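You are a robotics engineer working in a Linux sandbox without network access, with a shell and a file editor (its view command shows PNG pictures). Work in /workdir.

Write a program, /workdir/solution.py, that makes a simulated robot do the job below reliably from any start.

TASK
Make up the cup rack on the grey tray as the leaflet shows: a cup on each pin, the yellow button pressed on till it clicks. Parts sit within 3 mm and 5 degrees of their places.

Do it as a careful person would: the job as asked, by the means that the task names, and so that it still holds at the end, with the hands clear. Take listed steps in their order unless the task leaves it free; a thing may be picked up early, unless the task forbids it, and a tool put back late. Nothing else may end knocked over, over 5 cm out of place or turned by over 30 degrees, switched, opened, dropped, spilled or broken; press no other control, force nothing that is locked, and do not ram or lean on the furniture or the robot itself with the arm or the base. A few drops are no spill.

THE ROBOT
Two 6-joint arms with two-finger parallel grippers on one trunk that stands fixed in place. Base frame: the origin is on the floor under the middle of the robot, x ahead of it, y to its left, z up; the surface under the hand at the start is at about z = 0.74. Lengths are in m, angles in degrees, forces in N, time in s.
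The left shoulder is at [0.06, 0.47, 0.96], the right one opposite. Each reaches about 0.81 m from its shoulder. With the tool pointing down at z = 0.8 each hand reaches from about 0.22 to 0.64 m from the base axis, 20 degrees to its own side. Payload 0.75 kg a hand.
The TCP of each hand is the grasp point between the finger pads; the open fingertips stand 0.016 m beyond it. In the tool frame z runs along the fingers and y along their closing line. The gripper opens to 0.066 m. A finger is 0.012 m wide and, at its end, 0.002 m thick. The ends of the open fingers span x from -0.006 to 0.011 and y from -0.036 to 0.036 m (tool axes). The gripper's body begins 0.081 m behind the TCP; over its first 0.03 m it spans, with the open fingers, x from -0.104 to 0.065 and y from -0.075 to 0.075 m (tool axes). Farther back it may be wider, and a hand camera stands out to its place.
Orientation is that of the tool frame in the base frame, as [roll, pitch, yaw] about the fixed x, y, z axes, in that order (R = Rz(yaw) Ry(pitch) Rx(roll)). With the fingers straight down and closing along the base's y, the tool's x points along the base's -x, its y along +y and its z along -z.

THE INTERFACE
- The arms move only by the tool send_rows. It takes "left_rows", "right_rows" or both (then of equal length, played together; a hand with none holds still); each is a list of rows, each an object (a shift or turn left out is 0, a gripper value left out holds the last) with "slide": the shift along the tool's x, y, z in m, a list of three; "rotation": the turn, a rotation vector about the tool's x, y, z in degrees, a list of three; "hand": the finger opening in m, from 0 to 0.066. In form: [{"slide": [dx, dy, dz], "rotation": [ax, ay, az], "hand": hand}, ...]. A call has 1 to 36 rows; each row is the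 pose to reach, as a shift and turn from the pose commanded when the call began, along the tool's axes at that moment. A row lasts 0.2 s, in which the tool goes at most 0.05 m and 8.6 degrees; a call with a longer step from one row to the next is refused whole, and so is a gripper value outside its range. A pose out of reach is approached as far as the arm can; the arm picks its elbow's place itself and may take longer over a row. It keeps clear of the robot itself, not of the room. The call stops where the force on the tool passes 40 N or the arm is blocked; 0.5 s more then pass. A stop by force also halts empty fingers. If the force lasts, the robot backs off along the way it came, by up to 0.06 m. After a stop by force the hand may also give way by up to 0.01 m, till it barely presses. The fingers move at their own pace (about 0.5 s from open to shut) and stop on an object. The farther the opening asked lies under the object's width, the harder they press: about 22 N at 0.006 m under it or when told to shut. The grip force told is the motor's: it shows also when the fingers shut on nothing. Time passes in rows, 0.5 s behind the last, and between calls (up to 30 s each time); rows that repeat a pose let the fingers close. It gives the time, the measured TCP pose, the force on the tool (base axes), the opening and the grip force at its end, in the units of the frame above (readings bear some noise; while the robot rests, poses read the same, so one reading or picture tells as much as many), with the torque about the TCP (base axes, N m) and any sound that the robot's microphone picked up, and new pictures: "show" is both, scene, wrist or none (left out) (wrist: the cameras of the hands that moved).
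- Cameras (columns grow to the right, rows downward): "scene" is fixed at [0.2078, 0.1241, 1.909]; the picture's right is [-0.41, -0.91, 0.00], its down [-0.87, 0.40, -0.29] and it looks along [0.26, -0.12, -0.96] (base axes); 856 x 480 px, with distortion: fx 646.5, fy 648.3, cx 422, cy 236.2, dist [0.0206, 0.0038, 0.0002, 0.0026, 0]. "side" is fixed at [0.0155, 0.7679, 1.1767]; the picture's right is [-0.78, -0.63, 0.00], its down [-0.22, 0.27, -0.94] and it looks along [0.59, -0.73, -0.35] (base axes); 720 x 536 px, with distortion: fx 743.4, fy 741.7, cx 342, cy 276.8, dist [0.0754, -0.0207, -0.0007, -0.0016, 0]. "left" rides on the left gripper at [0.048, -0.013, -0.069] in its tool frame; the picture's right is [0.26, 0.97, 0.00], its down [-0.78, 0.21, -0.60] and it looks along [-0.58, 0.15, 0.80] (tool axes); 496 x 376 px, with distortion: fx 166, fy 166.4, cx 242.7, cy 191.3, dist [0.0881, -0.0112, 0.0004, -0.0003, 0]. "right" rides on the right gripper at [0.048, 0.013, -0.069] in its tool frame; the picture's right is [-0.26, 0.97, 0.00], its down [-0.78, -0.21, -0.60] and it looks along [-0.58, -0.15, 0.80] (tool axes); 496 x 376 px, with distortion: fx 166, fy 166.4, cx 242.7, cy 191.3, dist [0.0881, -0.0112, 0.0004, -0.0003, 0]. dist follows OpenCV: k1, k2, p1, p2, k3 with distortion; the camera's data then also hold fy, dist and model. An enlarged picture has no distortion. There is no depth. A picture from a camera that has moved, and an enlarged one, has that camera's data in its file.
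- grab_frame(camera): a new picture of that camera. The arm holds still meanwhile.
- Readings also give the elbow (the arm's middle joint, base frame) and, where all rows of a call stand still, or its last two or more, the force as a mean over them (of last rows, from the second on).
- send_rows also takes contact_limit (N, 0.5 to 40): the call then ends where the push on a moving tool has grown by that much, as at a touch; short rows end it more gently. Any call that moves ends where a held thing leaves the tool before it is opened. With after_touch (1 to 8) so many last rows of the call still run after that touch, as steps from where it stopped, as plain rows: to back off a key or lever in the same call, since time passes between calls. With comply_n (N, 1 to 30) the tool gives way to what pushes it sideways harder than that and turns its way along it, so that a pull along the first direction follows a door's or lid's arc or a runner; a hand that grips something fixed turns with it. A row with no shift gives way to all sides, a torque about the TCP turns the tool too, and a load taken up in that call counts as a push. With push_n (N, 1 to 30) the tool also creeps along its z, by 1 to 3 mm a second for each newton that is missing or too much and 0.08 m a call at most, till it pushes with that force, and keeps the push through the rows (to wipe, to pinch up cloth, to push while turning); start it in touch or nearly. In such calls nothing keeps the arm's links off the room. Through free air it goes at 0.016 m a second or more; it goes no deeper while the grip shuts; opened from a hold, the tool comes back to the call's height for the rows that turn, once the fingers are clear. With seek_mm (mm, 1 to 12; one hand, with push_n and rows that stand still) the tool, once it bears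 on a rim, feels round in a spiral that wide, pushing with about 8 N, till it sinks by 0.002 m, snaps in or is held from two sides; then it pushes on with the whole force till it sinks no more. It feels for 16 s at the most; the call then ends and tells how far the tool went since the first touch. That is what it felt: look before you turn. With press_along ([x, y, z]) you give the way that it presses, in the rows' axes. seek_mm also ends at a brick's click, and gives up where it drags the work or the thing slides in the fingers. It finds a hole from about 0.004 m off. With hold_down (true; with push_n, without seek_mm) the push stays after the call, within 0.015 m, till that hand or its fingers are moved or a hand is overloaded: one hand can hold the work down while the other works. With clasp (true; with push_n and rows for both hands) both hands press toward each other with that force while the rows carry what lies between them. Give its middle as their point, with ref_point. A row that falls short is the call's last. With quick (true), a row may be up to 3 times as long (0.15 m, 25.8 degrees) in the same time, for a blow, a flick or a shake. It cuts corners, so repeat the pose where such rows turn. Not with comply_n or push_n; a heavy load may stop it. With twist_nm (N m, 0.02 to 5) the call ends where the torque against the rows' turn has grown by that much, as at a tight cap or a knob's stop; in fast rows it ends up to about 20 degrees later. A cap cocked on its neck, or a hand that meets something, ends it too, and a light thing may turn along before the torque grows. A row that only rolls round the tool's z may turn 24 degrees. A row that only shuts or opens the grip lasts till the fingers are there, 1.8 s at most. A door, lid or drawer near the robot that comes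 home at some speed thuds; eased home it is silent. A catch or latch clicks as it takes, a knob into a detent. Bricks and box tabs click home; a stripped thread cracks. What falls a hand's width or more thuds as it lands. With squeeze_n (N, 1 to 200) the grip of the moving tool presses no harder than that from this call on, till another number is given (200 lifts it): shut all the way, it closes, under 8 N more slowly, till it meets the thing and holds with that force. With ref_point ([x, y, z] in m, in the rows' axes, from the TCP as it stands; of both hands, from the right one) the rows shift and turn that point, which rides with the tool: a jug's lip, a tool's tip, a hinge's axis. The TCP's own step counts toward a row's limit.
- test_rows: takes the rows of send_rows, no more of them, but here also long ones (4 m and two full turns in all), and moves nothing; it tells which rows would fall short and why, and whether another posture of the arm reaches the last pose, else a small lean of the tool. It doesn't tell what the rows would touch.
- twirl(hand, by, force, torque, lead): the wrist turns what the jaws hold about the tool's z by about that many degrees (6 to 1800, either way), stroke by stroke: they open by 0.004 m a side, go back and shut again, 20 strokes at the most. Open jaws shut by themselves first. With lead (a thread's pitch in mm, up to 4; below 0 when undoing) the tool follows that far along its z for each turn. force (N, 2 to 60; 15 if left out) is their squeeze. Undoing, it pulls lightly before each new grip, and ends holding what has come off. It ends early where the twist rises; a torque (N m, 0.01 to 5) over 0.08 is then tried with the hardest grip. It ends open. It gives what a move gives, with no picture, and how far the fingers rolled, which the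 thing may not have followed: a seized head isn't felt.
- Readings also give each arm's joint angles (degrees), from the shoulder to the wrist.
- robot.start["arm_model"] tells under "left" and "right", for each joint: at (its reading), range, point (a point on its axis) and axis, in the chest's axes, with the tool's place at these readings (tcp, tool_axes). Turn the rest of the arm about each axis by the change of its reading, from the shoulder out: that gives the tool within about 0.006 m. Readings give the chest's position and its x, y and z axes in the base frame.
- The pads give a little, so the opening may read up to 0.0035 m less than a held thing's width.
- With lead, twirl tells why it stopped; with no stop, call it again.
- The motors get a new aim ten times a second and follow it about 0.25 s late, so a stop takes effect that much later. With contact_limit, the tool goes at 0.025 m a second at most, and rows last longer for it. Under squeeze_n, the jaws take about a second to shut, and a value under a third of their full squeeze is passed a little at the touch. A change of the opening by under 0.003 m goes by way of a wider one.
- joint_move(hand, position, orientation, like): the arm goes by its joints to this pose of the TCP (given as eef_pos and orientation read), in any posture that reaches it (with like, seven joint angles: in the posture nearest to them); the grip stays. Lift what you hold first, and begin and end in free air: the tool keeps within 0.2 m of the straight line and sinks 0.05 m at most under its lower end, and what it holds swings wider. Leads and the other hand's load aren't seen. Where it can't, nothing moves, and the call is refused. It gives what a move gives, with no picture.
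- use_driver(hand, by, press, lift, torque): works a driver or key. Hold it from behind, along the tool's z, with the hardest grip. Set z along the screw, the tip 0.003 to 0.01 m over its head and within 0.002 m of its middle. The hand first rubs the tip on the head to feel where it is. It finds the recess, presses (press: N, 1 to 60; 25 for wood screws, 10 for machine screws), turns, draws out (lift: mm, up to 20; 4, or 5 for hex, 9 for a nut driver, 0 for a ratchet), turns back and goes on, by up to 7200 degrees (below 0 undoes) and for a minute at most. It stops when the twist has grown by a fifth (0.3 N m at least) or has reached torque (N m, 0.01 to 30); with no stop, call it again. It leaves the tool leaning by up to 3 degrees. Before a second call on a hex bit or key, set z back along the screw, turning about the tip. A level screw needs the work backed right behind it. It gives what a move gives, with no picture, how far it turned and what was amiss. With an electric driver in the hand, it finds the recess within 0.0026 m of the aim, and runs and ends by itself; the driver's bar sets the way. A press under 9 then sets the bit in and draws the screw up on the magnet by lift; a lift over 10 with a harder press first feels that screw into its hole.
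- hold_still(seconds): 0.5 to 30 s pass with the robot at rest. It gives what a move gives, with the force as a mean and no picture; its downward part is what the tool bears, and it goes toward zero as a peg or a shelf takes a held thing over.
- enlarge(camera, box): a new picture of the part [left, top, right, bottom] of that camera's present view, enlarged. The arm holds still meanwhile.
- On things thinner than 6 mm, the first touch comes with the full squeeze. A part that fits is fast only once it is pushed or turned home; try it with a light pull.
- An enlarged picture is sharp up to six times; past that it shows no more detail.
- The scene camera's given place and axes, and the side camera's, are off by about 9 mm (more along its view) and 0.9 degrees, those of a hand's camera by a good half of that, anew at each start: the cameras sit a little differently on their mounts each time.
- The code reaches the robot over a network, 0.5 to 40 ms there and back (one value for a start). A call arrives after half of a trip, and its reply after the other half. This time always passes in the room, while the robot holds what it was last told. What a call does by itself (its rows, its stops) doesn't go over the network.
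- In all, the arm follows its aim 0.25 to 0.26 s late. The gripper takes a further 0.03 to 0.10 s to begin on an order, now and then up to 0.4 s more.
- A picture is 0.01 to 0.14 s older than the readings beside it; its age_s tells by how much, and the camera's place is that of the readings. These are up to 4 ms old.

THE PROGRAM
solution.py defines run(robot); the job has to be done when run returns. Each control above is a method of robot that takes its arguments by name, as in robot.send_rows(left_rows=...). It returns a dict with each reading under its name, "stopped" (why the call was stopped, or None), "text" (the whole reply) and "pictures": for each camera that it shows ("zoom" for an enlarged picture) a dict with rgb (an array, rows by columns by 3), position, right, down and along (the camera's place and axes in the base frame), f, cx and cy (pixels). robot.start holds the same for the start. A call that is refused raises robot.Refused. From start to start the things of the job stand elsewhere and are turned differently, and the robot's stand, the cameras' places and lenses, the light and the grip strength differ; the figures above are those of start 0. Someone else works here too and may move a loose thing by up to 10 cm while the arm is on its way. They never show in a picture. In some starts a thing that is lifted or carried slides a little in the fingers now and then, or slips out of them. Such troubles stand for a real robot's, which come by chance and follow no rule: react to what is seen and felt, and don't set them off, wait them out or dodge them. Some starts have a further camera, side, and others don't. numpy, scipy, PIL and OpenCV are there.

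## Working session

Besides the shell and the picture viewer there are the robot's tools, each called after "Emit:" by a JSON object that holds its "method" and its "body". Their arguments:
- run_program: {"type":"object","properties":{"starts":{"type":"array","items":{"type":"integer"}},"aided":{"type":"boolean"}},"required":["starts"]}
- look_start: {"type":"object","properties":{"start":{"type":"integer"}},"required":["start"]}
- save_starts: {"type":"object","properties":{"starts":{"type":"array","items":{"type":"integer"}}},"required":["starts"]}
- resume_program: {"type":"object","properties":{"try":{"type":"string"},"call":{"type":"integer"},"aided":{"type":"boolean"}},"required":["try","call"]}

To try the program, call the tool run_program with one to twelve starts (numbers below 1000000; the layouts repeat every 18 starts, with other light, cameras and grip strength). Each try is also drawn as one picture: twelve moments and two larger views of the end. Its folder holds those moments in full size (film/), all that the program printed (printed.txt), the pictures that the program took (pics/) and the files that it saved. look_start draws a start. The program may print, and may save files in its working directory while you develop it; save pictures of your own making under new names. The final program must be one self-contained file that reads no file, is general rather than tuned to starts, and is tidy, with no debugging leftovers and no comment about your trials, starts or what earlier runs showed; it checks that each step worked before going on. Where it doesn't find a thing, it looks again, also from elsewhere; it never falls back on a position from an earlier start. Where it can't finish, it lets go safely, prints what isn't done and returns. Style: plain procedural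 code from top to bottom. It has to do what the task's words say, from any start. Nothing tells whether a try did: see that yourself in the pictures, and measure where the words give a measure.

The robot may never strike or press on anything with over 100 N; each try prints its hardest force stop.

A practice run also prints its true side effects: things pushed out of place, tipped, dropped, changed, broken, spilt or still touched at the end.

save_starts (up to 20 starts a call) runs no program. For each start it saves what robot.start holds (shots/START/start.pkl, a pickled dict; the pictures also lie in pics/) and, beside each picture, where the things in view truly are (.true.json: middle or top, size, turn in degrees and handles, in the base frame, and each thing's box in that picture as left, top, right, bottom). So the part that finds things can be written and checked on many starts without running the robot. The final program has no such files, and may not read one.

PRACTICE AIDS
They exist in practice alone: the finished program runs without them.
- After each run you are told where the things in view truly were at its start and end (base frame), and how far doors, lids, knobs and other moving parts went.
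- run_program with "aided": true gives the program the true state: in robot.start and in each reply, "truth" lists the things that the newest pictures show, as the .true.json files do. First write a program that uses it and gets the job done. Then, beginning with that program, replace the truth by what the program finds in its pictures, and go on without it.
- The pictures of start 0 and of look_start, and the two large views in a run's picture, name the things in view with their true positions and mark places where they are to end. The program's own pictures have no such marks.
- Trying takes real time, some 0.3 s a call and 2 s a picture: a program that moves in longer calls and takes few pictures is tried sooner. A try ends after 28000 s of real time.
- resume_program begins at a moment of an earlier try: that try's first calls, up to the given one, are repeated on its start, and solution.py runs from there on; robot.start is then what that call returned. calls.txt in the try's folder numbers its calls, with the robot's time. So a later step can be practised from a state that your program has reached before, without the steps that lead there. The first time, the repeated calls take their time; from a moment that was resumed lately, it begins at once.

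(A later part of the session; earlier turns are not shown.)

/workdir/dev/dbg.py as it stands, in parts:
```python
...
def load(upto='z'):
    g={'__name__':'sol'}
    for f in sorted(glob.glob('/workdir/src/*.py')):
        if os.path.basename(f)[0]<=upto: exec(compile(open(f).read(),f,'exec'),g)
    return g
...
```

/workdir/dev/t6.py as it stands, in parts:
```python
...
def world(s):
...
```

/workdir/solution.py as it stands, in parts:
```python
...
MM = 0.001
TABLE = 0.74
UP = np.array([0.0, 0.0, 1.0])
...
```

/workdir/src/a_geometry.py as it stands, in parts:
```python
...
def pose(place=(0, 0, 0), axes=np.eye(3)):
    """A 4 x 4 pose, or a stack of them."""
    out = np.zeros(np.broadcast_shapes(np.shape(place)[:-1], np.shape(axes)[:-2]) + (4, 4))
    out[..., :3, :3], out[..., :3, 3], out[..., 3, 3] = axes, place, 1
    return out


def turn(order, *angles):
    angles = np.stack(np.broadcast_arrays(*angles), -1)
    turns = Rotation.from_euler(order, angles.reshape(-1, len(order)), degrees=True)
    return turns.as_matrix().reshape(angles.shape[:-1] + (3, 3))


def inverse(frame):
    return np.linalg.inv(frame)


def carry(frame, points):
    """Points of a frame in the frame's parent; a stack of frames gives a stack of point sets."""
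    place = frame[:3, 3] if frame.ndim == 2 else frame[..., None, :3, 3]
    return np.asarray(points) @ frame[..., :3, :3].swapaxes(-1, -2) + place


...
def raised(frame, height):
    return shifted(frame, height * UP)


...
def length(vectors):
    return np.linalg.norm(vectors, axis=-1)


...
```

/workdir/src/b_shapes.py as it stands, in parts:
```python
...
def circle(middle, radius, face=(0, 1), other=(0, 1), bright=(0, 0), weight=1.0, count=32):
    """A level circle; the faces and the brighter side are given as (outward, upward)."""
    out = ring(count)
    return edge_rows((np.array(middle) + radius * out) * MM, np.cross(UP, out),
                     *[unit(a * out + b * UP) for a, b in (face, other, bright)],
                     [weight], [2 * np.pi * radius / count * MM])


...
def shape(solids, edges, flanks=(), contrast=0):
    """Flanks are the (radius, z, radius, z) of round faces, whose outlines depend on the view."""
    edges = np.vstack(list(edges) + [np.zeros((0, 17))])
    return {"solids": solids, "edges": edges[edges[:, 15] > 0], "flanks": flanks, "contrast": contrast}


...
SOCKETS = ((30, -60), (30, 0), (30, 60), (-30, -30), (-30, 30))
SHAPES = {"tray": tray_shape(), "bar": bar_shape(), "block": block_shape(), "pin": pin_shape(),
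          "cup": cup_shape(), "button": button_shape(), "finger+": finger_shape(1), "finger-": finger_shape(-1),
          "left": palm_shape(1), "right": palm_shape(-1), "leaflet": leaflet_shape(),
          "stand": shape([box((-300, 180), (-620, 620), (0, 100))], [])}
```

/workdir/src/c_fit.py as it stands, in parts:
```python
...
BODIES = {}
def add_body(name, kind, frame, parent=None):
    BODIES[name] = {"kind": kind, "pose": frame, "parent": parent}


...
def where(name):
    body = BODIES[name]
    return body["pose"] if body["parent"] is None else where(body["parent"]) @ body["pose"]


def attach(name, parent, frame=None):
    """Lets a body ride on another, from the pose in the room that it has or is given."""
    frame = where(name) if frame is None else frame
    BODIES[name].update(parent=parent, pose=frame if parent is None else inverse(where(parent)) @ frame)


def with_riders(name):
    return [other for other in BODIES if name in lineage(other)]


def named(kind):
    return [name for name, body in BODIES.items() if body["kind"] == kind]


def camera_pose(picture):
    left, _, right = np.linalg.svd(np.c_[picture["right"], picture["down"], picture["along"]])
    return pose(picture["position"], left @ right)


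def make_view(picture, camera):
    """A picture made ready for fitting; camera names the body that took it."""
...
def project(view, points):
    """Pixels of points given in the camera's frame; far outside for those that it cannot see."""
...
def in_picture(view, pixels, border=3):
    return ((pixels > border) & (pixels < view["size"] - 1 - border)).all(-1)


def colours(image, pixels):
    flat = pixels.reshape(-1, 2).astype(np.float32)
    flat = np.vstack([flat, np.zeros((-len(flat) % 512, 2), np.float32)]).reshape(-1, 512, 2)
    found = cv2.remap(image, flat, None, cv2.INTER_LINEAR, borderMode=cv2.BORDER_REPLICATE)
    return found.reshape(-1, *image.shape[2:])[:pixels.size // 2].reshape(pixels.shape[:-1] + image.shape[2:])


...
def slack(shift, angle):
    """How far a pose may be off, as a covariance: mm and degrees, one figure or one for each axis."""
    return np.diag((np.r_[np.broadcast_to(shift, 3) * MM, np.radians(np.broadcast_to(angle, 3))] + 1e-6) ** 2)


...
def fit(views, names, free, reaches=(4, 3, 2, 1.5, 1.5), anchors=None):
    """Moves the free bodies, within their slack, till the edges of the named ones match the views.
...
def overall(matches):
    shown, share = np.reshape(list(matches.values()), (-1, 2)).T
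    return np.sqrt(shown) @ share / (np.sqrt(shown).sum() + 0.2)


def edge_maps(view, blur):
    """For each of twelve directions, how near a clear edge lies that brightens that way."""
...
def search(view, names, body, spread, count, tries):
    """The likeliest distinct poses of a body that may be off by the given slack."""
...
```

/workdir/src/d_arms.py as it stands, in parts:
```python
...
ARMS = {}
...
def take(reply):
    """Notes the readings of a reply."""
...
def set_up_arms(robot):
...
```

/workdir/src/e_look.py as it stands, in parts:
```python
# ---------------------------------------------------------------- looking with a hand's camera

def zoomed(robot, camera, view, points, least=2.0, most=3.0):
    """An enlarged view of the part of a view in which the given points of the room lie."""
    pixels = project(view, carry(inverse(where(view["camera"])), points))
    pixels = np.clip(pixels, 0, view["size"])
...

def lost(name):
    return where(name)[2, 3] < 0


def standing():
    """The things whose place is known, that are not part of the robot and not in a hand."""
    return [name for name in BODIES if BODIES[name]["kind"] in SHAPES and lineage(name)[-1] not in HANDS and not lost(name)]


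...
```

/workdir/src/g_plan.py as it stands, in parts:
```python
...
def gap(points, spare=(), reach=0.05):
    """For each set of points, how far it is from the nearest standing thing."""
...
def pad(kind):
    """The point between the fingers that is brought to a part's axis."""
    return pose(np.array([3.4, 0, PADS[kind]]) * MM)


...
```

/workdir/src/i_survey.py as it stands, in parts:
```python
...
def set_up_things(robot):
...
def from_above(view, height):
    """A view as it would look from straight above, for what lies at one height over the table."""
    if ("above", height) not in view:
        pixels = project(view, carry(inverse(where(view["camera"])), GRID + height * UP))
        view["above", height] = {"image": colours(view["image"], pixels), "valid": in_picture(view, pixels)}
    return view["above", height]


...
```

```bash
cd /workdir && for f in harness.py xlib.py x2.py x4.py dbg.py t16.py build.py t6.py; do echo "=== $f"; cat dev/$f; done
```

```text
=== harness.py

# ======== development harness (not part of the final program)
import pickle as _pk, time as _tm, copy as _cp, os as _os, traceback as _tb
np.set_printoptions(precision=1,suppress=True,linewidth=220)
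_T=open('trace.txt','w'); _S=[]; _N={'pic':0,'loc':0,'call':0}; _os.makedirs('ov',exist_ok=True); _t0=_tm.time()
def say(*a): print('[%d c%d %.0fs]'%(_N['loc'],_N['call'],_tm.time()-_t0),*a,file=_T,flush=True)
def _six(T): s=untwist(T); return np.r_[s[:3]*1e3,np.degrees(s[3:])]
def _overlay(view,names,s=1.5):
    im=np.clip(view['image'][:,:,::-1]*1.5,0,255).astype('u1'); im=cv2.resize(im,None,fx=s,fy=s,interpolation=cv2.INTER_CUBIC); im=cv2.copyMakeBorder(im,0,max(0,570-len(im)),0,0,0)[:570]
    for n in names:
        rows=samples(view,n)
        if not len(rows): continue
        _,px,nr,sg=in_image(view,inverse(where(view['camera']))@where(n),rows); off,cl=find_edges(view,px,nr,sg,1.5)
        for p,o,c in zip(px,off,cl):
            x,y=np.round((p+.5)*s-.5).astype(int); im[max(y,0):y+2,max(x,0):x+2]=(0,255,0) if c>.2 and abs(o)<1 else (0,200,255) if c>.2 else (0,0,255)
    return im
_mv=make_view
def make_view(picture,camera):
    v=_mv(picture,camera); _N['pic']+=1; v['id']=_N['pic']
    _pk.dump((dict(picture,rgb=cv2.imencode('.png',picture['rgb'])[1]),camera),open('ov/p%03d.pkl'%v['id'],'wb')); return v
_loc=locate
def locate(views,names,free,*a,**k):
    _N['loc']+=1; _S.append((_N['loc'],_cp.deepcopy(BODIES),_cp.deepcopy(ARMS),[v['id'] for v in views],names,free,a,k)); b=next(iter(free)); P=BODIES[b]['pose']
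    m,left=_loc(views,names,free,*a,**k)
    say('  locate',b,'%.2f'%overall(m),'step',_six(inverse(P)@BODIES[b]['pose']),'sd',np.sqrt(np.diag(left))*np.r_[[1e3]*3,[57.3]*3],' '.join('%s:%d/%.1f'%(n,*q) for n,q in m.items()))
    cv2.imwrite('ov/%03d.jpg'%_N['loc'],np.hstack([_overlay(v,names,1.5 if v['size'][0]<600 else 1) for v in views[:3]]),[1,88])
    return m,left
class _Robot:
    def __init__(s,r): s._r=r
    def __getattr__(s,n):
        f=getattr(s._r,n)
        if n in('start','Refused'): return f
        def call(**k):
            r=f(**k); _N['call']+=1
            if n not in('grab_frame','enlarge'):
                h=k.get('hand') or ('left' if 'left_rows' in k else 'right'); opt={a:b for a,b in k.items() if a[-4:]!='rows'}
                if n=='send_rows': opt['n']=len(k[h+'_rows'])
                extra=[l for l in r['text'].split('\n') if l.split(':')[0] not in r and l.strip()]
                say('   ',n,h[0],opt,'t%.0f'%r['time'],np.array(r[h+'_eef_pos'])*1e3,'F',r[h+'_wrist_force'],'w%.1f'%(r[h+'_grip_width']*1e3),r[h+'_grip_force'],(r['stopped'] or '')[:75],{a:b for a,b in r.items() if a not in s._r.start and 'mean force' not in a and 'allow a turn' not in a and 'stop' not in a} or '',extra or '')
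            return r
        return call
_F=[]; _fo=follow
def follow(robot,hand,path,*a,**k):
    arm=ARMS[hand]; b=(arm['joints'],arm['way'],arm['lag']); r=_fo(robot,hand,path,*a,**k); G=true_pose(hand,path[-1]); P=BODIES[arm['holds']]['pose'][:3,3] if arm['holds'] else np.zeros(3)
    _F.append((hand,b,path[-1],arm['joints'],arm_joints(hand,arm['aim']),arm['way'],arm['holds'],k.get('free',True),r,arm['bears'],READING[hand+'_wrist_force']))
    say('      err',(carry(where(hand),P)-carry(G,P))*1e3,'dq',(arm['joints']-path[-1])*10,'q',arm['joints'].round(0),'way',arm['way'].astype(int)); return r
_run=run
def run(robot):
    try: _run(_Robot(robot))
    except Exception: say(_tb.format_exc()); raise
    finally: _pk.dump(_S,open('states.pkl','wb')); _pk.dump((BODIES,ARMS,_F),open('end.pkl','wb'))
=== xlib.py
PAD=np.array([3.4,0,8])*MM
def from_truth(robot):
    k=0; seen=set()
    for t in robot.start['truth']:
        kind={'rack bar':'bar','mandrel pin':'pin','trimmed cup':'cup','lot button':'button','grey set-up tray':'tray'}.get(t['name'])
        if kind and tuple(t['centre']) not in seen:
            seen.add(tuple(t['centre'])); k=len(named(kind))+1; add_body(kind+(str(k) if kind in('pin','cup') else ''),kind,pose([*t['centre'][:2],t['foot_top_z'][0]],turn('z',wrapped(2*(t['yaw']+90))/2)))
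def grip_pose0(point,az,lean,roll=0): return pose(point,tool_axes(az,lean,roll))@pose(-PAD)
def begin(robot):
    set_up_arms(robot); from_truth(robot)
    for h in HANDS:
        v=make_view(robot.start['pictures'][h],h+' camera'); fit_camera_to_fingers(v,h); sight(h,[v])
def go(robot,h,T,pace=.04,**k):
    r=glide(robot,h,T,pace,**k); e=inverse(T)@where(h); say('go err',(where(h)-T)[:3,3]*1e3,_six(e)[3:],'q',ARMS[h]['joints'],'lag',ARMS[h]['lag']*10); return r
def held_fit(h,views,name,pivot=8):
    return locate(views,[name],{name:slack_about(name,where(h)@pose(PAD),slack((3,1,3),(1.5,pivot,1.5)))})[0]
=== x2.py
def show(p): say('PLAN',{k:v for k,v in p.items() if k not in('grip','end')},'lean %.0f'%np.degrees(np.arccos(-p['grip'][2,2])) if 'grip' in p else '')
def check(robot,h,name,seat):
    v=hand_views(robot,h,None if name=='bar' else corners_of(name)); sight(h,v,{name:slack((1.5,1.5,4),(1,1,.5))}); say('CHECK',name,_six(inverse(seat_pose(seat))@where(name))); attach(name,seat[0],seat_pose(seat))
def run(robot):
    begin(robot)
    P=np.array([where(n)[:3,3] for n in named('pin')]); R=where('pin1')[:3,:3]; L=P@R; c=R@((L.min(0)+L.max(0))/2); add_body('block','block',pose([*c[:2],.74],R@turn('z',90*(np.ptp(L[:,0])>np.ptp(L[:,1])))))
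    add_body('stand','stand',pose([0,0,.74])); add_body('leaflet','leaflet',pose(where('tray')[:3,3]+(.235,0,0)))
    seat=('tray',pose((0,0,.02))); p=plan_bar(where('bar'),seat_pose(seat),*bar_grips(),.035); show(p)
    if p['cost']>4.5:
        q=plan_slide(seat_pose(seat),p['cost']-1.5)
        if 'end' in q:
            show(q); say('slid',slide_bar(robot,q),_six(inverse(q['end'])@where('bar'))); p=plan_bar(where('bar'),seat_pose(seat),*bar_grips(),.035); show(p)
    h=p['hand']
    if not pick(robot,p): return say('no pick')
    say('lifted',_six(inverse(p['grip'])@inverse(BODIES['bar']['pose'])))
    ok=put(robot,p,seat,.022,1.5*MM); say('put',ok,_six(inverse(p['grip'])@inverse(BODIES['bar']['pose'])))
    let_go(robot,h,seat,10); check(robot,h,'bar',seat)
    if not ok: return
    for y in (-140,-70):
        seat=('bar',pose((0,y*MM,MM))); p=min([plan_round(n,seat_pose(seat)[:3,3],.037) for n in named('pin') if not BODIES[n]['parent']],key=lambda p:p['cost']); show(p); h=p['hand']
        if not pick(robot,p): return say('no pick')
        ok=put(robot,p,seat,.017,.7*MM); say('put',ok,height_over(p['name'],seat)*1e3); let_go(robot,h,seat,p['height']); check(robot,h,p['name'],seat)
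    seat=(p['name'],pose((0,0,.058))); p=min([plan_round(n,seat_pose(seat)[:3,3],.105) for n in named('cup')],key=lambda p:p['cost']); show(p); h=p['hand']
    if not pick(robot,p): return say('no pick')
    ok=put(robot,p,seat,.085,1.5*MM); say('put',ok,height_over(p['name'],seat)*1e3); let_go(robot,h,seat,p['height']); check(robot,h,p['name'],seat)
    seat=('tray',pose(np.r_[STUD,18]*MM)); p=plan_round('button',seat_pose(seat)[:3,3],.03); show(p); h=p['hand']
    if not pick(robot,p): return say('no pick')
    ok=put(robot,p,seat,.009,.7*MM); say('put',ok,height_over(p['name'],seat)*1e3)
    G=shifted(where(h),(seat_pose(seat)-where('button'))[:3,3])
    for d in (3,6,9,12,15,18,21):
        ARMS[h]['bears']=-d; glide(robot,h,raised(G,-2*MM),.005,free=False); say('push',d,(where('button')-seat_pose(seat))[:3,3]*1e3,READING[h+'_wrist_force'])
        if READING['heard']: break
    ARMS[h]['bears']=0; glide(robot,h,where(h),.008,free=False); let_go(robot,h,seat,10); check(robot,h,'button',seat)
=== x4.py
def show(p): say('PLAN',{k:v for k,v in p.items() if k not in('grip','end','hold','tip')},'lean %.0f'%np.degrees(np.arccos(-p['grip'][2,2])) if 'grip' in p else '','tip %.0f mis %s'%(tilt(p['tip']),_six(p['grip']@inverse(p['hold']))[3:]) if 'tip' in p else '')
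def check(robot,h,name,seat):
    v=hand_views(robot,h,None if name=='bar' else corners_of(name)); sight(h,v,{name:slack((1.5,1.5,4),(1,1,.5))}); say('CHECK',name,_six(inverse(seat_pose(seat))@where(name))); attach(name,seat[0],seat_pose(seat))
def run(robot):
    begin(robot)
    P=np.array([where(n)[:3,3] for n in named('pin')]); R=where('pin1')[:3,:3]; L=P@R; c=R@((L.min(0)+L.max(0))/2); add_body('block','block',pose([*c[:2],.74],R@turn('z',90*(np.ptp(L[:,0])>np.ptp(L[:,1])))))
    add_body('stand','stand',pose([0,0,.74])); add_body('leaflet','leaflet',pose(where('tray')[:3,3]+(.235,0,0)))
    seat=('tray',pose((0,0,.02))); p=plan_bar(where('bar'),seat_pose(seat)); show(p)
    if p['cost']>6:
        q=plan_slide(seat_pose(seat),p['cost']-1.5)
        if 'end' in q:
            show(q); say('slid',slide_bar(robot,q),_six(inverse(q['end'])@where('bar'))); p=plan_bar(where('bar'),seat_pose(seat)); show(p)
    h=p['hand']
    if not pick(robot,p): return say('no pick')
    say('lifted',_six(inverse(p['hold'])@inverse(BODIES['bar']['pose'])))
    ok=put(robot,p,seat,.022,1.5*MM); say('put',ok,_six(inverse(p['hold'])@inverse(BODIES['bar']['pose'])))
    let_go(robot,h,seat,10); check(robot,h,'bar',seat)
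    return
    for y in (-140,-70):
        seat=('bar',pose((0,y*MM,MM))); p=min([plan_round(n,seat_pose(seat)[:3,3],.037) for n in named('pin') if not BODIES[n]['parent']],key=lambda p:p['cost']); show(p); h=p['hand']
        if not pick(robot,p): return say('no pick')
        ok=put(robot,p,seat,.017,.7*MM); say('put',ok,height_over(p['name'],seat)*1e3); let_go(robot,h,seat,p['height']); check(robot,h,p['name'],seat)
    seat=(p['name'],pose((0,0,.058))); p=min([plan_round(n,seat_pose(seat)[:3,3],.105) for n in named('cup')],key=lambda p:p['cost']); show(p); h=p['hand']
    if not pick(robot,p): return say('no pick')
    ok=put(robot,p,seat,.085,1.5*MM); say('put',ok,height_over(p['name'],seat)*1e3); let_go(robot,h,seat,p['height']); check(robot,h,p['name'],seat)
    seat=('tray',pose(np.r_[STUD,18]*MM)); p=plan_round('button',seat_pose(seat)[:3,3],.03); show(p); h=p['hand']
    if not pick(robot,p): return say('no pick')
    ok=put(robot,p,seat,.009,.7*MM); say('put',ok,height_over(p['name'],seat)*1e3)
    G=shifted(where(h),(seat_pose(seat)-where('button'))[:3,3])
    for d in (3,6,9,12,15,18,21):
        ARMS[h]['bears']=-d; glide(robot,h,raised(G,-2*MM),.005,free=False); say('push',d,(where('button')-seat_pose(seat))[:3,3]*1e3,READING[h+'_wrist_force'])
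        if READING['heard']: break
    ARMS[h]['bears']=0; glide(robot,h,where(h),.008,free=False); let_go(robot,h,seat,10); check(robot,h,'button',seat)
=== dbg.py
import numpy as np, cv2, glob, pickle, sys, os
np.set_printoptions(precision=2,suppress=True,linewidth=200)
def load(upto='z'):
    g={'__name__':'sol'}
    for f in sorted(glob.glob('/workdir/src/*.py')):
        if os.path.basename(f)[0]<=upto: exec(compile(open(f).read(),f,'exec'),g)
    return g
def overlay(g,view,names,s=2,reach=1.5,gain=1.5):
    im=np.clip(view['image'][:,:,::-1]*gain,0,255).astype('u1'); im=cv2.resize(im,None,fx=s,fy=s,interpolation=cv2.INTER_CUBIC)
    for n in names:
        rows=g['samples'](view,n)
        if not len(rows): continue
        _,px,nr,sg=g['in_image'](view,g['inverse'](g['where'](view['camera']))@g['where'](n),rows)
        off,cl=g['find_edges'](view,px,nr,sg,reach)
        for p,o,c in zip(px,off,cl):
            col=(0,255,0) if c>.2 and abs(o)<1 else (0,200,255) if c>.2 else (0,0,255)
            x,y=np.round((p+.5)*s-.5).astype(int); im[max(y,0):y+(2 if s>1 else 1),max(x,0):x+(2 if s>1 else 1)]=col
    return im
def replay(g,run,k):
    """restores the state before locate number k; gives views,names,free,args"""
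    S=pickle.load(open(f'/workdir/runs/{run}/states.pkl','rb')); _,B,A,ids,names,free,a,kw=[s for s in S if s[0]==k][0]
    g['BODIES'].clear(); g['BODIES'].update(B); g['ARMS'].clear(); g['ARMS'].update(A); V=[]
    for i in ids:
        p,c=pickle.load(open(f'/workdir/runs/{run}/ov/p%03d.pkl'%i,'rb')); p['rgb']=cv2.imdecode(p['rgb'],1); V.append(g['make_view'](p,c))
    return V,names,free,a,kw
def six(g,T): s=g['untwist'](T); return np.r_[s[:3]*1e3,np.degrees(s[3:])]
=== t16.py
from dbg import *
import json,time,types
g=load('i'); globals().update({k:v for k,v in g.items() if k!='__name__'})
import t6
I=[]
for s in map(int,sys.argv[1:]) if sys.argv[1:] else range(18):
    t6.world(s); T={n:t6.where(n) for n in t6.standing()}
    st=pickle.load(open(f'/workdir/shots/{s}/start.pkl','rb')); BODIES.clear(); ARMS.clear(); R=types.SimpleNamespace(start=st); set_up_arms(R); set_up_things(R); t=time.time()
    v=make_view(st['pictures']['scene'],'scene camera'); find_lost(v); t=time.time()-t
    names=[n for n in standing() if n!='stand']; m=fit([v],names,{},(1.5,))[0]
    def errs():
        A=[];B=[];N=[]
        for n in names:
            if n=='leaflet': continue
            P=np.array([p[:2,3] for k,p in T.items() if k[:3]==n[:3]]); A.append(where(n)[:2,3]); B.append(P[length(P-A[-1]).argmin()]); N.append(n)
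        A=np.array(A)@[1,1j]; B=np.array(B)@[1,1j]; r=((B-B.mean())*np.conj(A-A.mean())).sum(); r/=abs(r); e=abs((A-A.mean())*r-(B-B.mean()))*1e3
        return 'shift %.0f rot %.1f rms %.1f max %.1f %s'%(abs(A.mean()-B.mean())*1e3,np.degrees(np.angle(r)),np.sqrt((e**2).mean()),e.max(),N[e.argmax()])
    o=errs()
    free={'scene camera':slack((9,9,12),.9),**{n:slack((4,4,0),(0,0,2)) for n in names if not BODIES[n]['parent']}}; m=fit([v],names,free,(3,2,2,1.5,1.5,1.5))[0]; o+=' -> '+errs()
    print(s,'%.0fs'%t,'lost',[n for n in BODIES if lost(n) and n[:3]!='pin'],o,' '.join('%s%.2f'%(n[:1],m[n][1]) for n in names if n[:3]!='pin'))
    I.append(overlay(g,v,names,1))
if len(I)<=4: I+=[I[0]*0]*(4-len(I)); cv2.imwrite('a.png',np.vstack([np.hstack(I[:2]),np.hstack(I[2:])]))
=== build.py
import sys,glob,os
# usage: build.py [upto] [extra files...]
upto=sys.argv[1] if len(sys.argv)>1 else 'z'
s=''.join(open(f).read() for f in sorted(glob.glob('/workdir/src/*.py')) if os.path.basename(f)[0]<=upto)
for f in sys.argv[2:]: s+='\n'+open(f).read()
open('/workdir/solution.py','w').write(s.rstrip()+'\n'); compile(s,'solution.py','exec'); print(len(s.splitlines()),'lines')
=== t6.py
from dbg import *
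import json,time,types
g=load('g'); globals().update({k:v for k,v in g.items() if k!='__name__'})
def world(s):
    BODIES.clear(); ARMS.clear(); st=pickle.load(open(f'/workdir/shots/{s}/start.pkl','rb')); set_up_arms(types.SimpleNamespace(start=st))
    T={}
    for f in glob.glob(f'/workdir/shots/{s}/pics/*.true.json'):
        for t in json.load(open(f))['things']: T[(t['name'],tuple(t['centre']))]=t
    if s==7: T[0]={'name':'grey set-up tray','centre':[.488,-.09],'foot_top_z':[.74],'yaw':-90}
    for t in T.values():
        kind={'rack bar':'bar','mandrel pin':'pin','trimmed cup':'cup','lot button':'button','grey set-up tray':'tray'}.get(t['name'])
        if kind: add_body(kind+(str(len(named(kind))+1) if kind in('pin','cup') else ''),kind,pose([*t['centre'][:2],t['foot_top_z'][0]],turn('z',wrapped(2*(t['yaw']+90))/2)))
    P=np.array([where(n)[:3,3] for n in named('pin')]); R=where('pin1')[:3,:3]; L=P@R; c=R@((L.min(0)+L.max(0))/2); add_body('block','block',pose([*c[:2],.74],R@turn('z',90*(np.ptp(L[:,0])>np.ptp(L[:,1])))))
    add_body('stand','stand',pose([0,0,.74])); add_body('leaflet','leaflet',pose(where('tray')[:3,3]+(.235,0,0)))
def mom(h,T):
    e,w,t=arm_chain(h,joints_for(h,T)); return sum(a*length((p-SHOULDER[h])[:2]) for a,p in((8.5,e),(7.9,w),(11,t[:3,3])))
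if __name__=='__main__':
  for s in range(18):
    world(s); t=time.time(); G=raised(where('tray'),.02); p=plan_bar(where('bar'),G)
    def d(p,O):
        if 'grip' not in p: return 'none'
        z=p['grip'][:3,2]; y=p['grip'][:3,1]; h=p['hand']
        o='%s cost %.1f lean %.0f mis %.0f'%(h[0],p['cost'],np.degrees(np.arccos(-z[2])),np.degrees(np.arccos(min(1,abs(y[0])))))
        if 'tip' in p: o+=' tip %.0f j3 %s M %.1f seat %.1f'%(tilt(p['tip']),joints_for(h,O@p['grip'])[2].round(),mom(h,O@p['tip']@p['hold']),mom(h,raised(G,.035)@p['hold']))
        return o
    out=d(p,where('bar'))
    if p['cost']>6:
        q=plan_slide(G,p['cost']-1.5); out+=' | slide '+d(q,0)
        if 'end' in q: e=untwist(inverse(where('bar'))@q['end']); out+=' hook y %.0f by %s %.0f then '%(q['grip'][1,3]*1e3,(e[:2]*1e3).round(),np.degrees(e[5]))+d(plan_bar(q['end'],G),q['end'])
    print(s,out,'%.1fs'%(time.time()-t))
```

```bash
cd /workdir/dev && python3 - <<'E'
import cv2,numpy as np,glob
I=[]
for s in range(18):
    im=cv2.imread(glob.glob(f'/workdir/shots/{s}/pics/*scene.png')[0]); I.append(cv2.resize(im,(480,int(480*im.shape[0]/im.shape[1]))))
H=max(i.shape[0] for i in I); I=[cv2.copyMakeBorder(i,0,H-len(i),0,0,0) for i in I]
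I+= [I[0]*0]*2
cv2.imwrite('a.png',np.vstack([np.hstack(I[k:k+4]) for k in range(0,20,4)]))
E
```

```text
(no output)
```

View /workdir/dev/a.png

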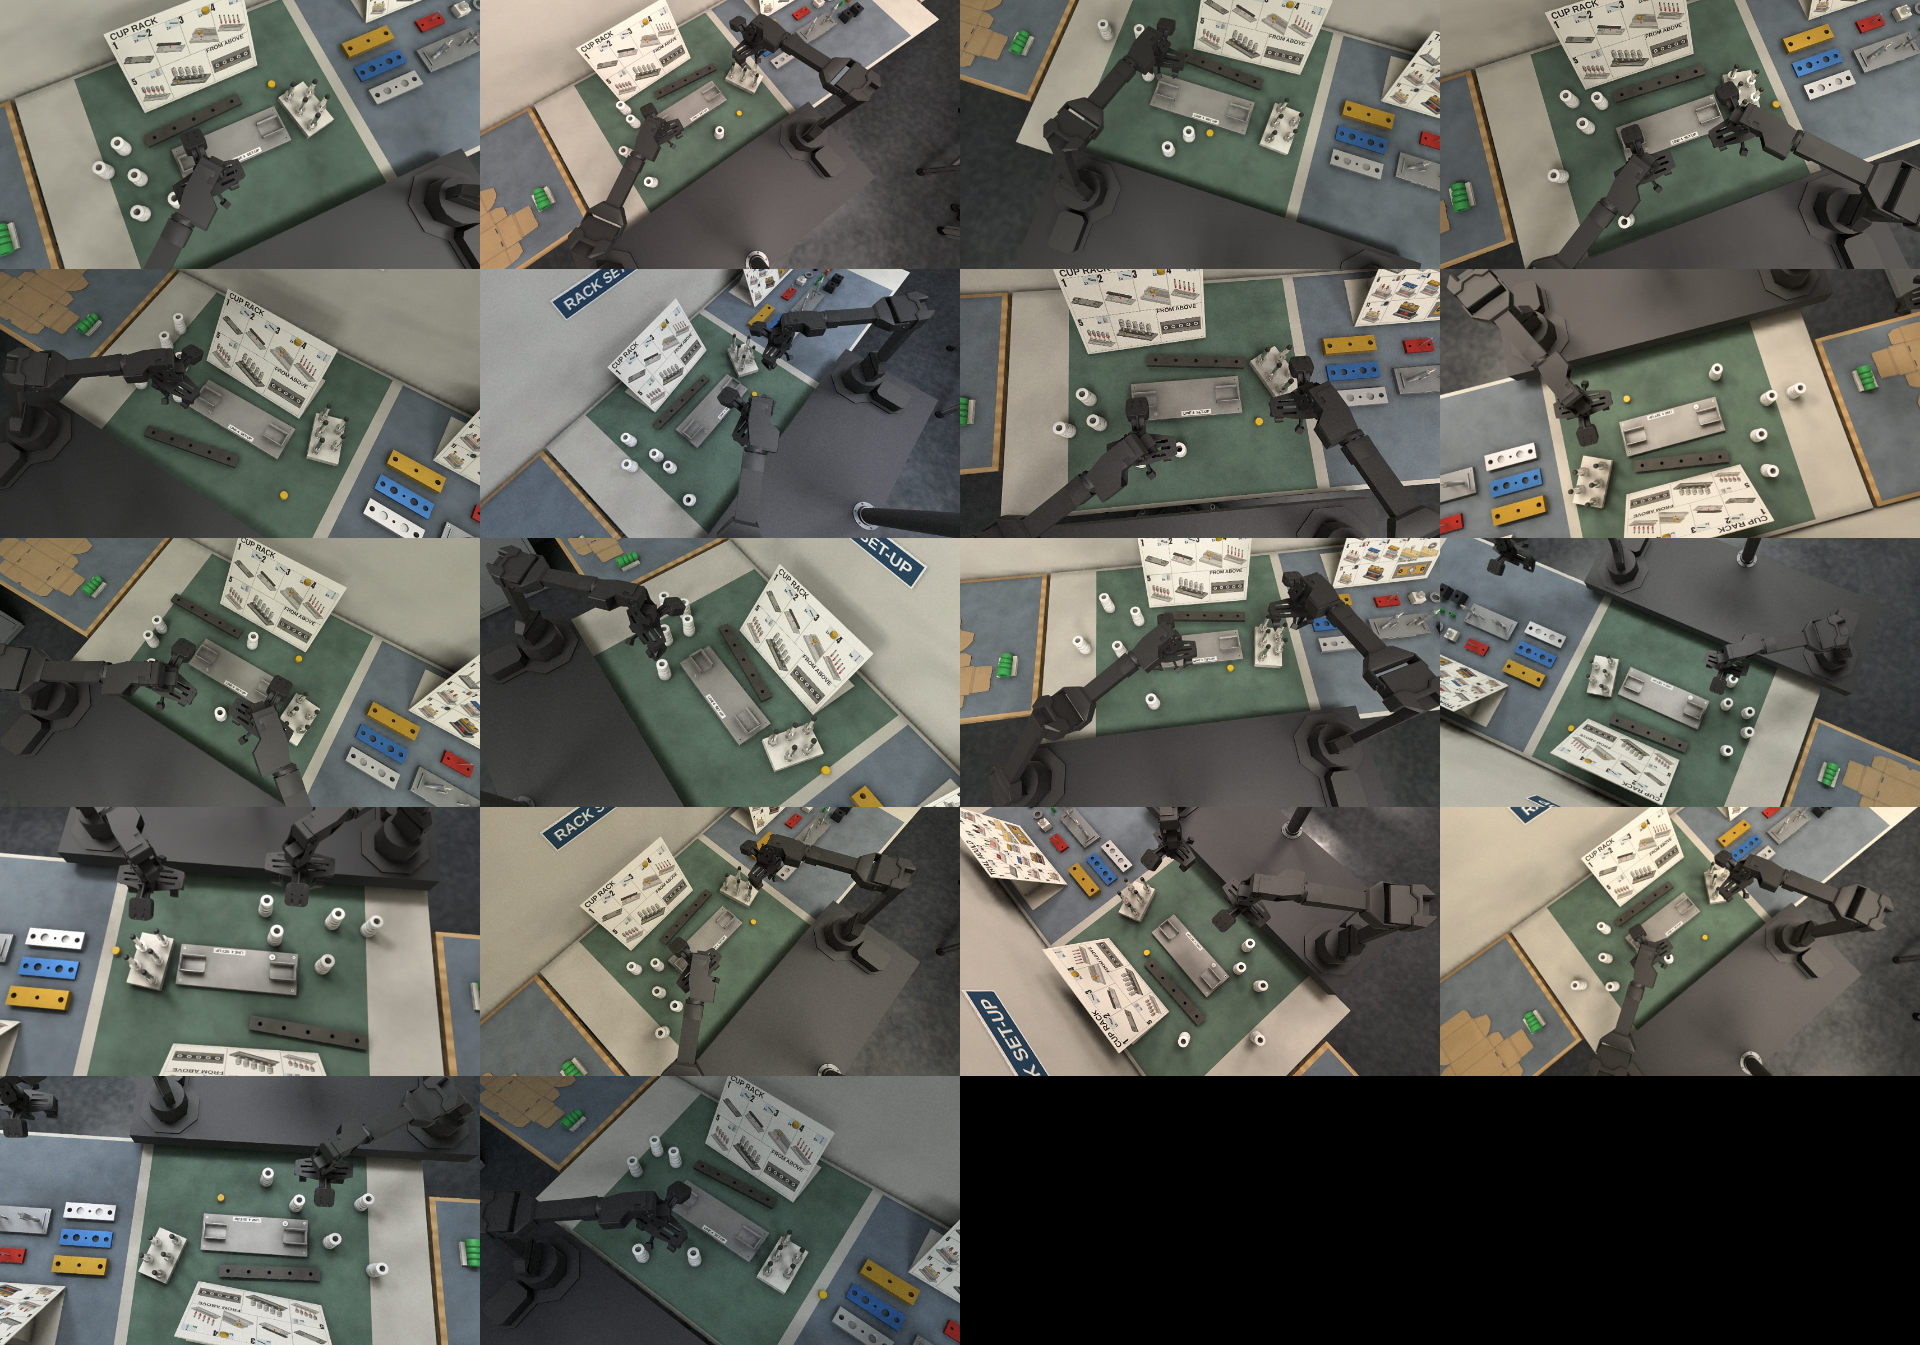

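```bash
cd /workdir/dev && python3 - <<'E'
from dbg import *
import types
g=load('i'); globals().update({k:v for k,v in g.items() if k!='__name__'})
import t6
for s in range(18):
    t6.world(s); T={n:t6.where(n) for n in t6.standing()}
    st=pickle.load(open(f'/workdir/shots/{s}/start.pkl','rb')); BODIES.clear(); ARMS.clear(); R=types.SimpleNamespace(start=st); set_up_arms(R); set_up_things(R)
    v=make_view(st['pictures']['scene'],'scene camera')
    out=''
    for kind,h in(('bar',.018),('cup',.088)):
        im=from_above(v,h)['image']
        for n,p in T.items():
            if n[:3]==kind:
                d=length(GRID[...,:2]-p[:2,3]); m=d<.045
                gr=cv2.blur(im,(3,3)) if kind=='cup' else cv2.blur(im,(9,9))
                k=(gr.mean(-1)*m).argmax() if kind=='cup' else (gr.mean(-1)+1e3*~m).argmin()
                out+=' %s %s'%(kind[0],gr.reshape(-1,3)[k].round().astype(int))
    im=from_above(v,.018); print(s,'median',np.median(im['image'][im['valid']].mean(-1)).round(),out)
E
ls /workdir/runs; ls /workdir/runs/016* | head -30
```

```text
0 median 69.0  b [32 32 30] c [167 166 158] c [170 169 162] c [157 155 147] c [159 157 150] c [158 156 148]
1 median 71.0  b [43 41 35] c [170 168 161] c [168 163 157] c [170 169 164] c [158 148 140] c [170 168 162]
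2 median 79.0  b [46 45 39] c [196 198 192] c [165 162 153] c [194 195 189] c [179 177 167] c [171 168 156]
3 median 73.0  b [49 47 41] c [179 173 163] c [195 189 181] c [180 174 164] c [180 173 163] c [182 176 166]
4 median 69.0  b [41 41 36] c [159 157 151] c [147 147 140] c [157 155 147] c [145 144 137] c [156 155 147]
5 median 69.0  b [34 38 36] c [164 166 169] c [162 163 165] c [153 154 157] c [163 165 167] c [148 150 153]
6 median 72.0  b [40 42 36] c [186 180 174] c [177 169 162] c [165 158 151] c [173 166 158] c [154 151 144]
7 median 76.0  b [47 47 39] c [171 166 160] c [171 164 156] c [173 167 160] c [172 165 159] c [171 165 158]
8 median 69.0  b [39 38 33] c [160 158 149] c [160 158 149] c [181 180 172] c [171 170 162] c [143 143 133]
9 median 61.0  b [35 34 30] c [135 135 127] c [149 148 142] c [150 150 144] c [146 144 138] c [155 154 150]
10 median 74.0  b [44 44 38] c [178 175 168] c [175 171 164] c [176 174 170] c [181 179 174] c [181 178 171]
11 median 76.0  b [46 48 43] c [166 166 161] c [170 173 172] c [163 164 160] c [164 164 158] c [174 176 173]
12 median 79.0  b [40 43 38] c [186 186 183] c [186 185 183] c [166 163 157] c [175 171 165] c [184 184 181]
13 median 71.0  b [42 39 32] c [153 147 134] c [169 165 154] c [154 149 136] c [160 154 143] c [169 165 154]
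14 median 72.0  b [41 38 33] c [168 168 165] c [168 161 152] c [168 167 161] c [170 158 149] c [173 169 160]
15 median 73.0  b [48 46 38] c [162 153 142] c [162 154 143] c [162 153 141] c [166 161 156] c [166 161 153]
16 median 76.0  b [43 49 45] c [168 169 172] c [164 165 165] c [166 167 167] c [158 159 157] c [170 171 173]
17 median 71.0  b [35 36 34] c [165 169 170] c [148 153 153] c [181 187 189] c [184 189 190] c [166 170 171]
002_start1
003_start0
004_start0
005_start0
006_start0
007_start0
008_start0
009_start4
010_start5
011_start4
011_start5
011_start8
012_start17
012_start4
012_start5
012_start6
012_start8
013_start8
014_start8
015_start17
015_start5
015_start6
015_start8
016_start0
016_start17
016_start6
016_start8
/workdir/runs/016_start0:
calls.txt
end.pkl
film
film.png
ov
pics
printed.txt
solution.py
states.pkl
trace.txt

/workdir/runs/016_start17:
calls.txt
end.pkl
film
film.png
ov
pics
printed.txt
solution.py
states.pkl
trace.txt

/workdir/runs/016_start6:
calls.txt
end.pkl
film
film.png
ov
```

```bash
cd /workdir && cat > src/i_survey.py <<'E'
# ---------------------------------------------------------------- finding things on the table

CELL = 2.5 * MM
GRID = np.stack(np.meshgrid(np.arange(0.18, 0.84, CELL), np.arange(-0.8, 0.8, CELL), TABLE), -1)[:, :, 0]


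def set_up_things(robot):
    add_body("scene camera", None, camera_pose(robot.start["pictures"]["scene"]))
    add_body("stand", "stand", pose(TABLE * UP))
    for name in ("tray", "leaflet", "bar", "block", "button"):
        add_body(name, name, NOWHERE)
    for number, socket in enumerate(SOCKETS, 1):
        add_body(f"pin {number}", "pin", pose(np.r_[socket, 13] * MM), "block")
        add_body(f"cup {number}", "cup", NOWHERE)


def from_above(view, height):
    """A view as it would look from straight above, for what lies at one height over the table."""
    if ("above", height) not in view:
        pixels = project(view, carry(inverse(where(view["camera"])), GRID + height * UP))
        view["above", height] = {"image": colours(view["image"], pixels), "valid": in_picture(view, pixels)}
    return view["above", height]


def right_colour(flat, kind):
    """Where in a view from above the colour suits the top of a kind of thing."""
    rgb = flat["image"]
    usual = np.median(rgb[flat["valid"]].mean(-1)) if flat["valid"].any() else 0
    if kind == "bar":
        return cv2.dilate(rgb.mean(-1), np.ones((9, 9))) < usual
    if kind == "cup":
        whiteness = cv2.dilate(2 * rgb.min(-1) - rgb.max(-1), np.ones((7, 7)))
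        return cv2.erode(whiteness, np.ones((5, 5))) > 0.9 * usual
    if kind == "button":
        yellow = (rgb[..., :2].min(-1) - rgb[..., 2]) / (rgb.sum(-1) + 20)
        around = cv2.circle(np.zeros((21, 21), np.uint8), (10, 10), 10, 1)
        return cv2.erode(yellow, np.ones((5, 5))) > np.maximum(1.5 * cv2.dilate(yellow, around), 0.15)
    return True


def scan(view, kind, count):
    """The likeliest poses for a kind of thing that stands on the table, by its level top edges."""
    rows = SHAPES[kind]["edges"]
    rows = rows[(np.abs(rows[:, 5]) < 0.01) & (np.maximum(rows[:, 8], rows[:, 11]) > 0.9)]
    rows = rows[np.searchsorted(np.cumsum(rows[:, 15]), (np.arange(90) + 0.5) / 90 * rows[:, 15].sum())]
    heights = np.round(rows[:, 2] / (8 * MM)) * 8 * MM
    border, maps = 80, {}
    for height in set(heights):
        flat = from_above(view, height)
        maps[height] = np.pad(edge_maps(flat, 1 + (kind not in ("cup", "button"))) * flat["valid"],
                              ((0, 0), (border, border), (border, border)))
    normals = np.cross(UP, rows[:, 3:6])
    signs = np.sign((normals * rows[:, 12:15]).sum(1).round(6))
    angles = np.arctan2(normals[:, 1], normals[:, 0]) + np.pi * (signs < 0)
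    best, yaws = np.zeros(GRID.shape[:2], np.float32), np.zeros(GRID.shape[:2])
    for yaw in (0,) if kind in ("cup", "button") else range(-90, 90, 2):
        layers = np.round((angles + np.radians(yaw)) * 6 / np.pi).astype(int) % 12 + 12 * (signs == 0)
        cells = np.round(rows[:, :3] @ turn("z", yaw).T / CELL).astype(int) + border
        score = np.zeros_like(best)
        for height, layer, (x, y, _) in zip(heights, layers, cells):
            score += maps[height][layer, y:y + len(best), x:x + best.shape[1]]
        best, yaws = np.maximum(best, score), np.where(score > best, yaw, yaws)
    best *= right_colour(from_above(view, heights[0]), kind)
    peaks = np.argwhere((best > 0) & (best == cv2.dilate(best, np.ones((11, 11)))))
    peaks = sorted(map(tuple, peaks), key=lambda peak: -best[peak])[:count]
    return [pose(GRID[peak], turn("z", yaws[peak])) for peak in peaks]


def find(view, name, frames):
    """Tries a lost thing at each of some poses, and leaves it where it matches the view best, if well enough."""
    kind, names = BODIES[name]["kind"], with_riders(name)
    camera = BODIES[view["camera"]]["pose"]
    planar = {name: slack((4, 4, 0), (0, 0, 2))}
    best, best_frame = 0.6, NOWHERE
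    for frame in frames:
        attach(name, None, frame)
        if gap(raised(frame, 0.01)[None, None, :3, 3], names)[0] < 0.008:
            continue
        shown = fit([view], names, planar)[0][name][0]
        frame = where(name)
        share = overall(fit([view], names, {**planar, view["camera"]: slack((0, 0, 12), 0)}, (2, 1.5, 1.5))[0])
        BODIES[view["camera"]]["pose"] = camera
        if share > best and shown > (6 if kind in ("cup", "button") else 40):
            best, best_frame = share, frame
    attach(name, None, best_frame)


def find_lost(view):
    """Seeks every lost thing that stands on the table."""
    for kind in ("tray", "leaflet", "block", "bar", "button", "cup"):
        names = [name for name in named(kind) if lost(name) and not BODIES[name]["parent"]]
        if names and kind != "leaflet":
            frames = scan(view, kind, 16 if kind == "cup" else 8)
            if kind in ("tray", "block"):
                frames += [frame @ pose(axes=turn("z", 180)) for frame in frames]
            for name in names:
                find(view, name, frames)
        elif names and not lost("tray"):
            attach("leaflet", None, where("tray") @ pose((0.19, 0, 0)))
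            find(view, "leaflet", search(view, names, "leaflet", slack((45, 90, 0), (0, 0, 4)), 4, 30000))


def scene_view(robot):
    return make_view(take(robot.grab_frame(camera="scene"))["pictures"]["scene"], "scene camera")


def fit_all(view, give, camera_slack):
    """Fits the scene camera and all that stands on the table to each other."""
    names = [name for name in standing() if name != "stand"]
    free = {name: slack((give, give, 0), (0, 0, give / 2)) for name in names if not BODIES[name]["parent"]}
    return fit([view], names, {"scene camera": camera_slack, **free}, (3, 2, 2, 1.5, 1.5, 1.5))[0]
E
python3 - <<'E'
import re
p='/workdir/src/e_look.py'; s=open(p).read()
s=s.replace('''def lost(name):
    return''','''def lost(name):
    """A thing whose place isn't known is kept far under the floor."""
    return''')
s=s.replace('''# ---------------------------------------------------------------- looking with a hand's camera
''','''# ---------------------------------------------------------------- looking with a hand's camera

NOWHERE = pose((0, 0, -9))

''')
open(p,'w').write(s)
E
cd dev && python3 t16.py
```

```text
0 4s lost [] shift 4 rot 0.2 rms 3.8 max 5.7 cup 4 -> shift 6 rot 0.1 rms 0.6 max 1.3 button t0.88 l0.89 b0.68 b0.77 b0.70 c0.92 c0.92 c0.90 c0.89 c0.85
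1 4s lost [] shift 30 rot 0.3 rms 2.0 max 3.6 cup 4 -> shift 30 rot 0.3 rms 1.7 max 3.0 cup 4 t0.79 l0.84 b0.95 b0.87 b0.77 c0.93 c0.93 c0.92 c0.89 c0.89
2 3s lost ['cup 5'] shift 20 rot 0.0 rms 3.2 max 7.0 cup 1 -> shift 21 rot 0.0 rms 0.6 max 1.1 cup 1 t0.78 l0.96 b0.87 b0.89 b0.81 c0.88 c0.88 c0.85 c0.73
3 4s lost ['block'] shift 12 rot 0.0 rms 4.5 max 8.9 button -> shift 12 rot 0.0 rms 2.9 max 5.8 button t0.77 l0.95 b0.76 b0.69 c0.95 c0.93 c0.92 c0.85 c0.71
4 4s lost ['cup 3', 'cup 4', 'cup 5'] shift 23 rot -0.0 rms 2.2 max 5.3 cup 1 -> shift 24 rot -0.1 rms 0.5 max 1.1 bar t0.86 l0.80 b0.80 b0.80 b0.77 c0.89 c0.87
5 4s lost ['button'] shift 16 rot 0.1 rms 5.8 max 7.8 cup 4 -> shift 15 rot 0.1 rms 2.7 max 3.9 cup 4 t0.82 l0.83 b0.90 b0.84 c0.93 c0.91 c0.91 c0.91 c0.82
6 4s lost ['cup 4', 'cup 5'] shift 29 rot 0.3 rms 1.7 max 2.7 cup 1 -> shift 29 rot 0.2 rms 0.3 max 0.5 button t0.84 l0.90 b0.80 b0.80 b0.77 c0.93 c0.93 c0.92
7 4s lost [] shift 17 rot -0.3 rms 1.8 max 3.1 cup 3 -> shift 17 rot -0.3 rms 0.5 max 1.1 cup 3 t0.71 l0.91 b0.85 b0.85 b0.75 c0.88 c0.84 c0.83 c0.84 c0.83
8 5s lost [] shift 16 rot 1.6 rms 19.9 max 66.8 cup 5 -> shift 16 rot 1.6 rms 19.8 max 66.6 cup 5 t0.81 l0.85 b0.88 b0.79 b0.77 c0.95 c0.92 c0.89 c0.83 c0.00
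9 4s lost ['cup 5'] shift 27 rot -0.6 rms 1.6 max 4.1 cup 4 -> shift 26 rot -0.5 rms 2.3 max 4.7 cup 4 t0.84 l0.88 b0.71 b0.75 b0.77 c0.90 c0.91 c0.89 c0.80
10 4s lost [] shift 3 rot -0.1 rms 0.4 max 0.7 tray -> shift 3 rot -0.1 rms 0.7 max 1.3 cup 4 t0.76 l0.98 b0.94 b0.80 b0.75 c0.93 c0.92 c0.93 c0.92 c0.85
11 5s lost [] shift 25 rot -0.2 rms 2.9 max 4.7 cup 2 -> shift 25 rot -0.2 rms 1.9 max 3.1 cup 2 t0.72 l0.84 b0.79 b0.75 b0.84 c0.84 c0.83 c0.83 c0.82 c0.67
12 4s lost [] shift 15 rot -0.7 rms 1.4 max 3.4 button -> shift 14 rot -0.6 rms 1.4 max 2.6 button t0.70 l0.99 b0.78 b0.79 b0.67 c0.90 c0.89 c0.88 c0.87 c0.82
13 4s lost [] shift 23 rot -0.9 rms 1.6 max 2.9 cup 4 -> shift 23 rot -0.9 rms 1.4 max 2.5 cup 4 t0.79 l0.86 b0.91 b0.78 b0.72 c0.96 c0.95 c0.90 c0.87 c0.87
14 4s lost [] shift 14 rot -1.0 rms 4.5 max 7.6 cup 2 -> shift 14 rot -0.9 rms 2.3 max 4.1 cup 2 t0.69 l0.77 b0.79 b0.76 b0.81 c0.93 c0.92 c0.91 c0.90 c0.87
15 4s lost ['cup 5'] shift 12 rot -0.0 rms 7.6 max 14.4 cup 4 -> shift 13 rot 0.0 rms 4.8 max 9.7 cup 4 t0.74 l0.79 b0.89 b0.63 b0.83 c0.88 c0.89 c0.83 c0.77
16 4s lost [] shift 14 rot -0.7 rms 1.2 max 2.0 cup 4 -> shift 14 rot -0.7 rms 0.5 max 1.1 bar t0.71 l0.90 b0.84 b0.81 b0.70 c0.92 c0.90 c0.89 c0.87 c0.86
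17 5s lost [] shift 24 rot 0.4 rms 1.8 max 3.0 bar -> shift 24 rot 0.4 rms 0.9 max 2.0 cup 4 t0.85 l0.84 b0.92 b0.96 b0.86 c0.93 c0.94 c0.93 c0.92 c0.88
```

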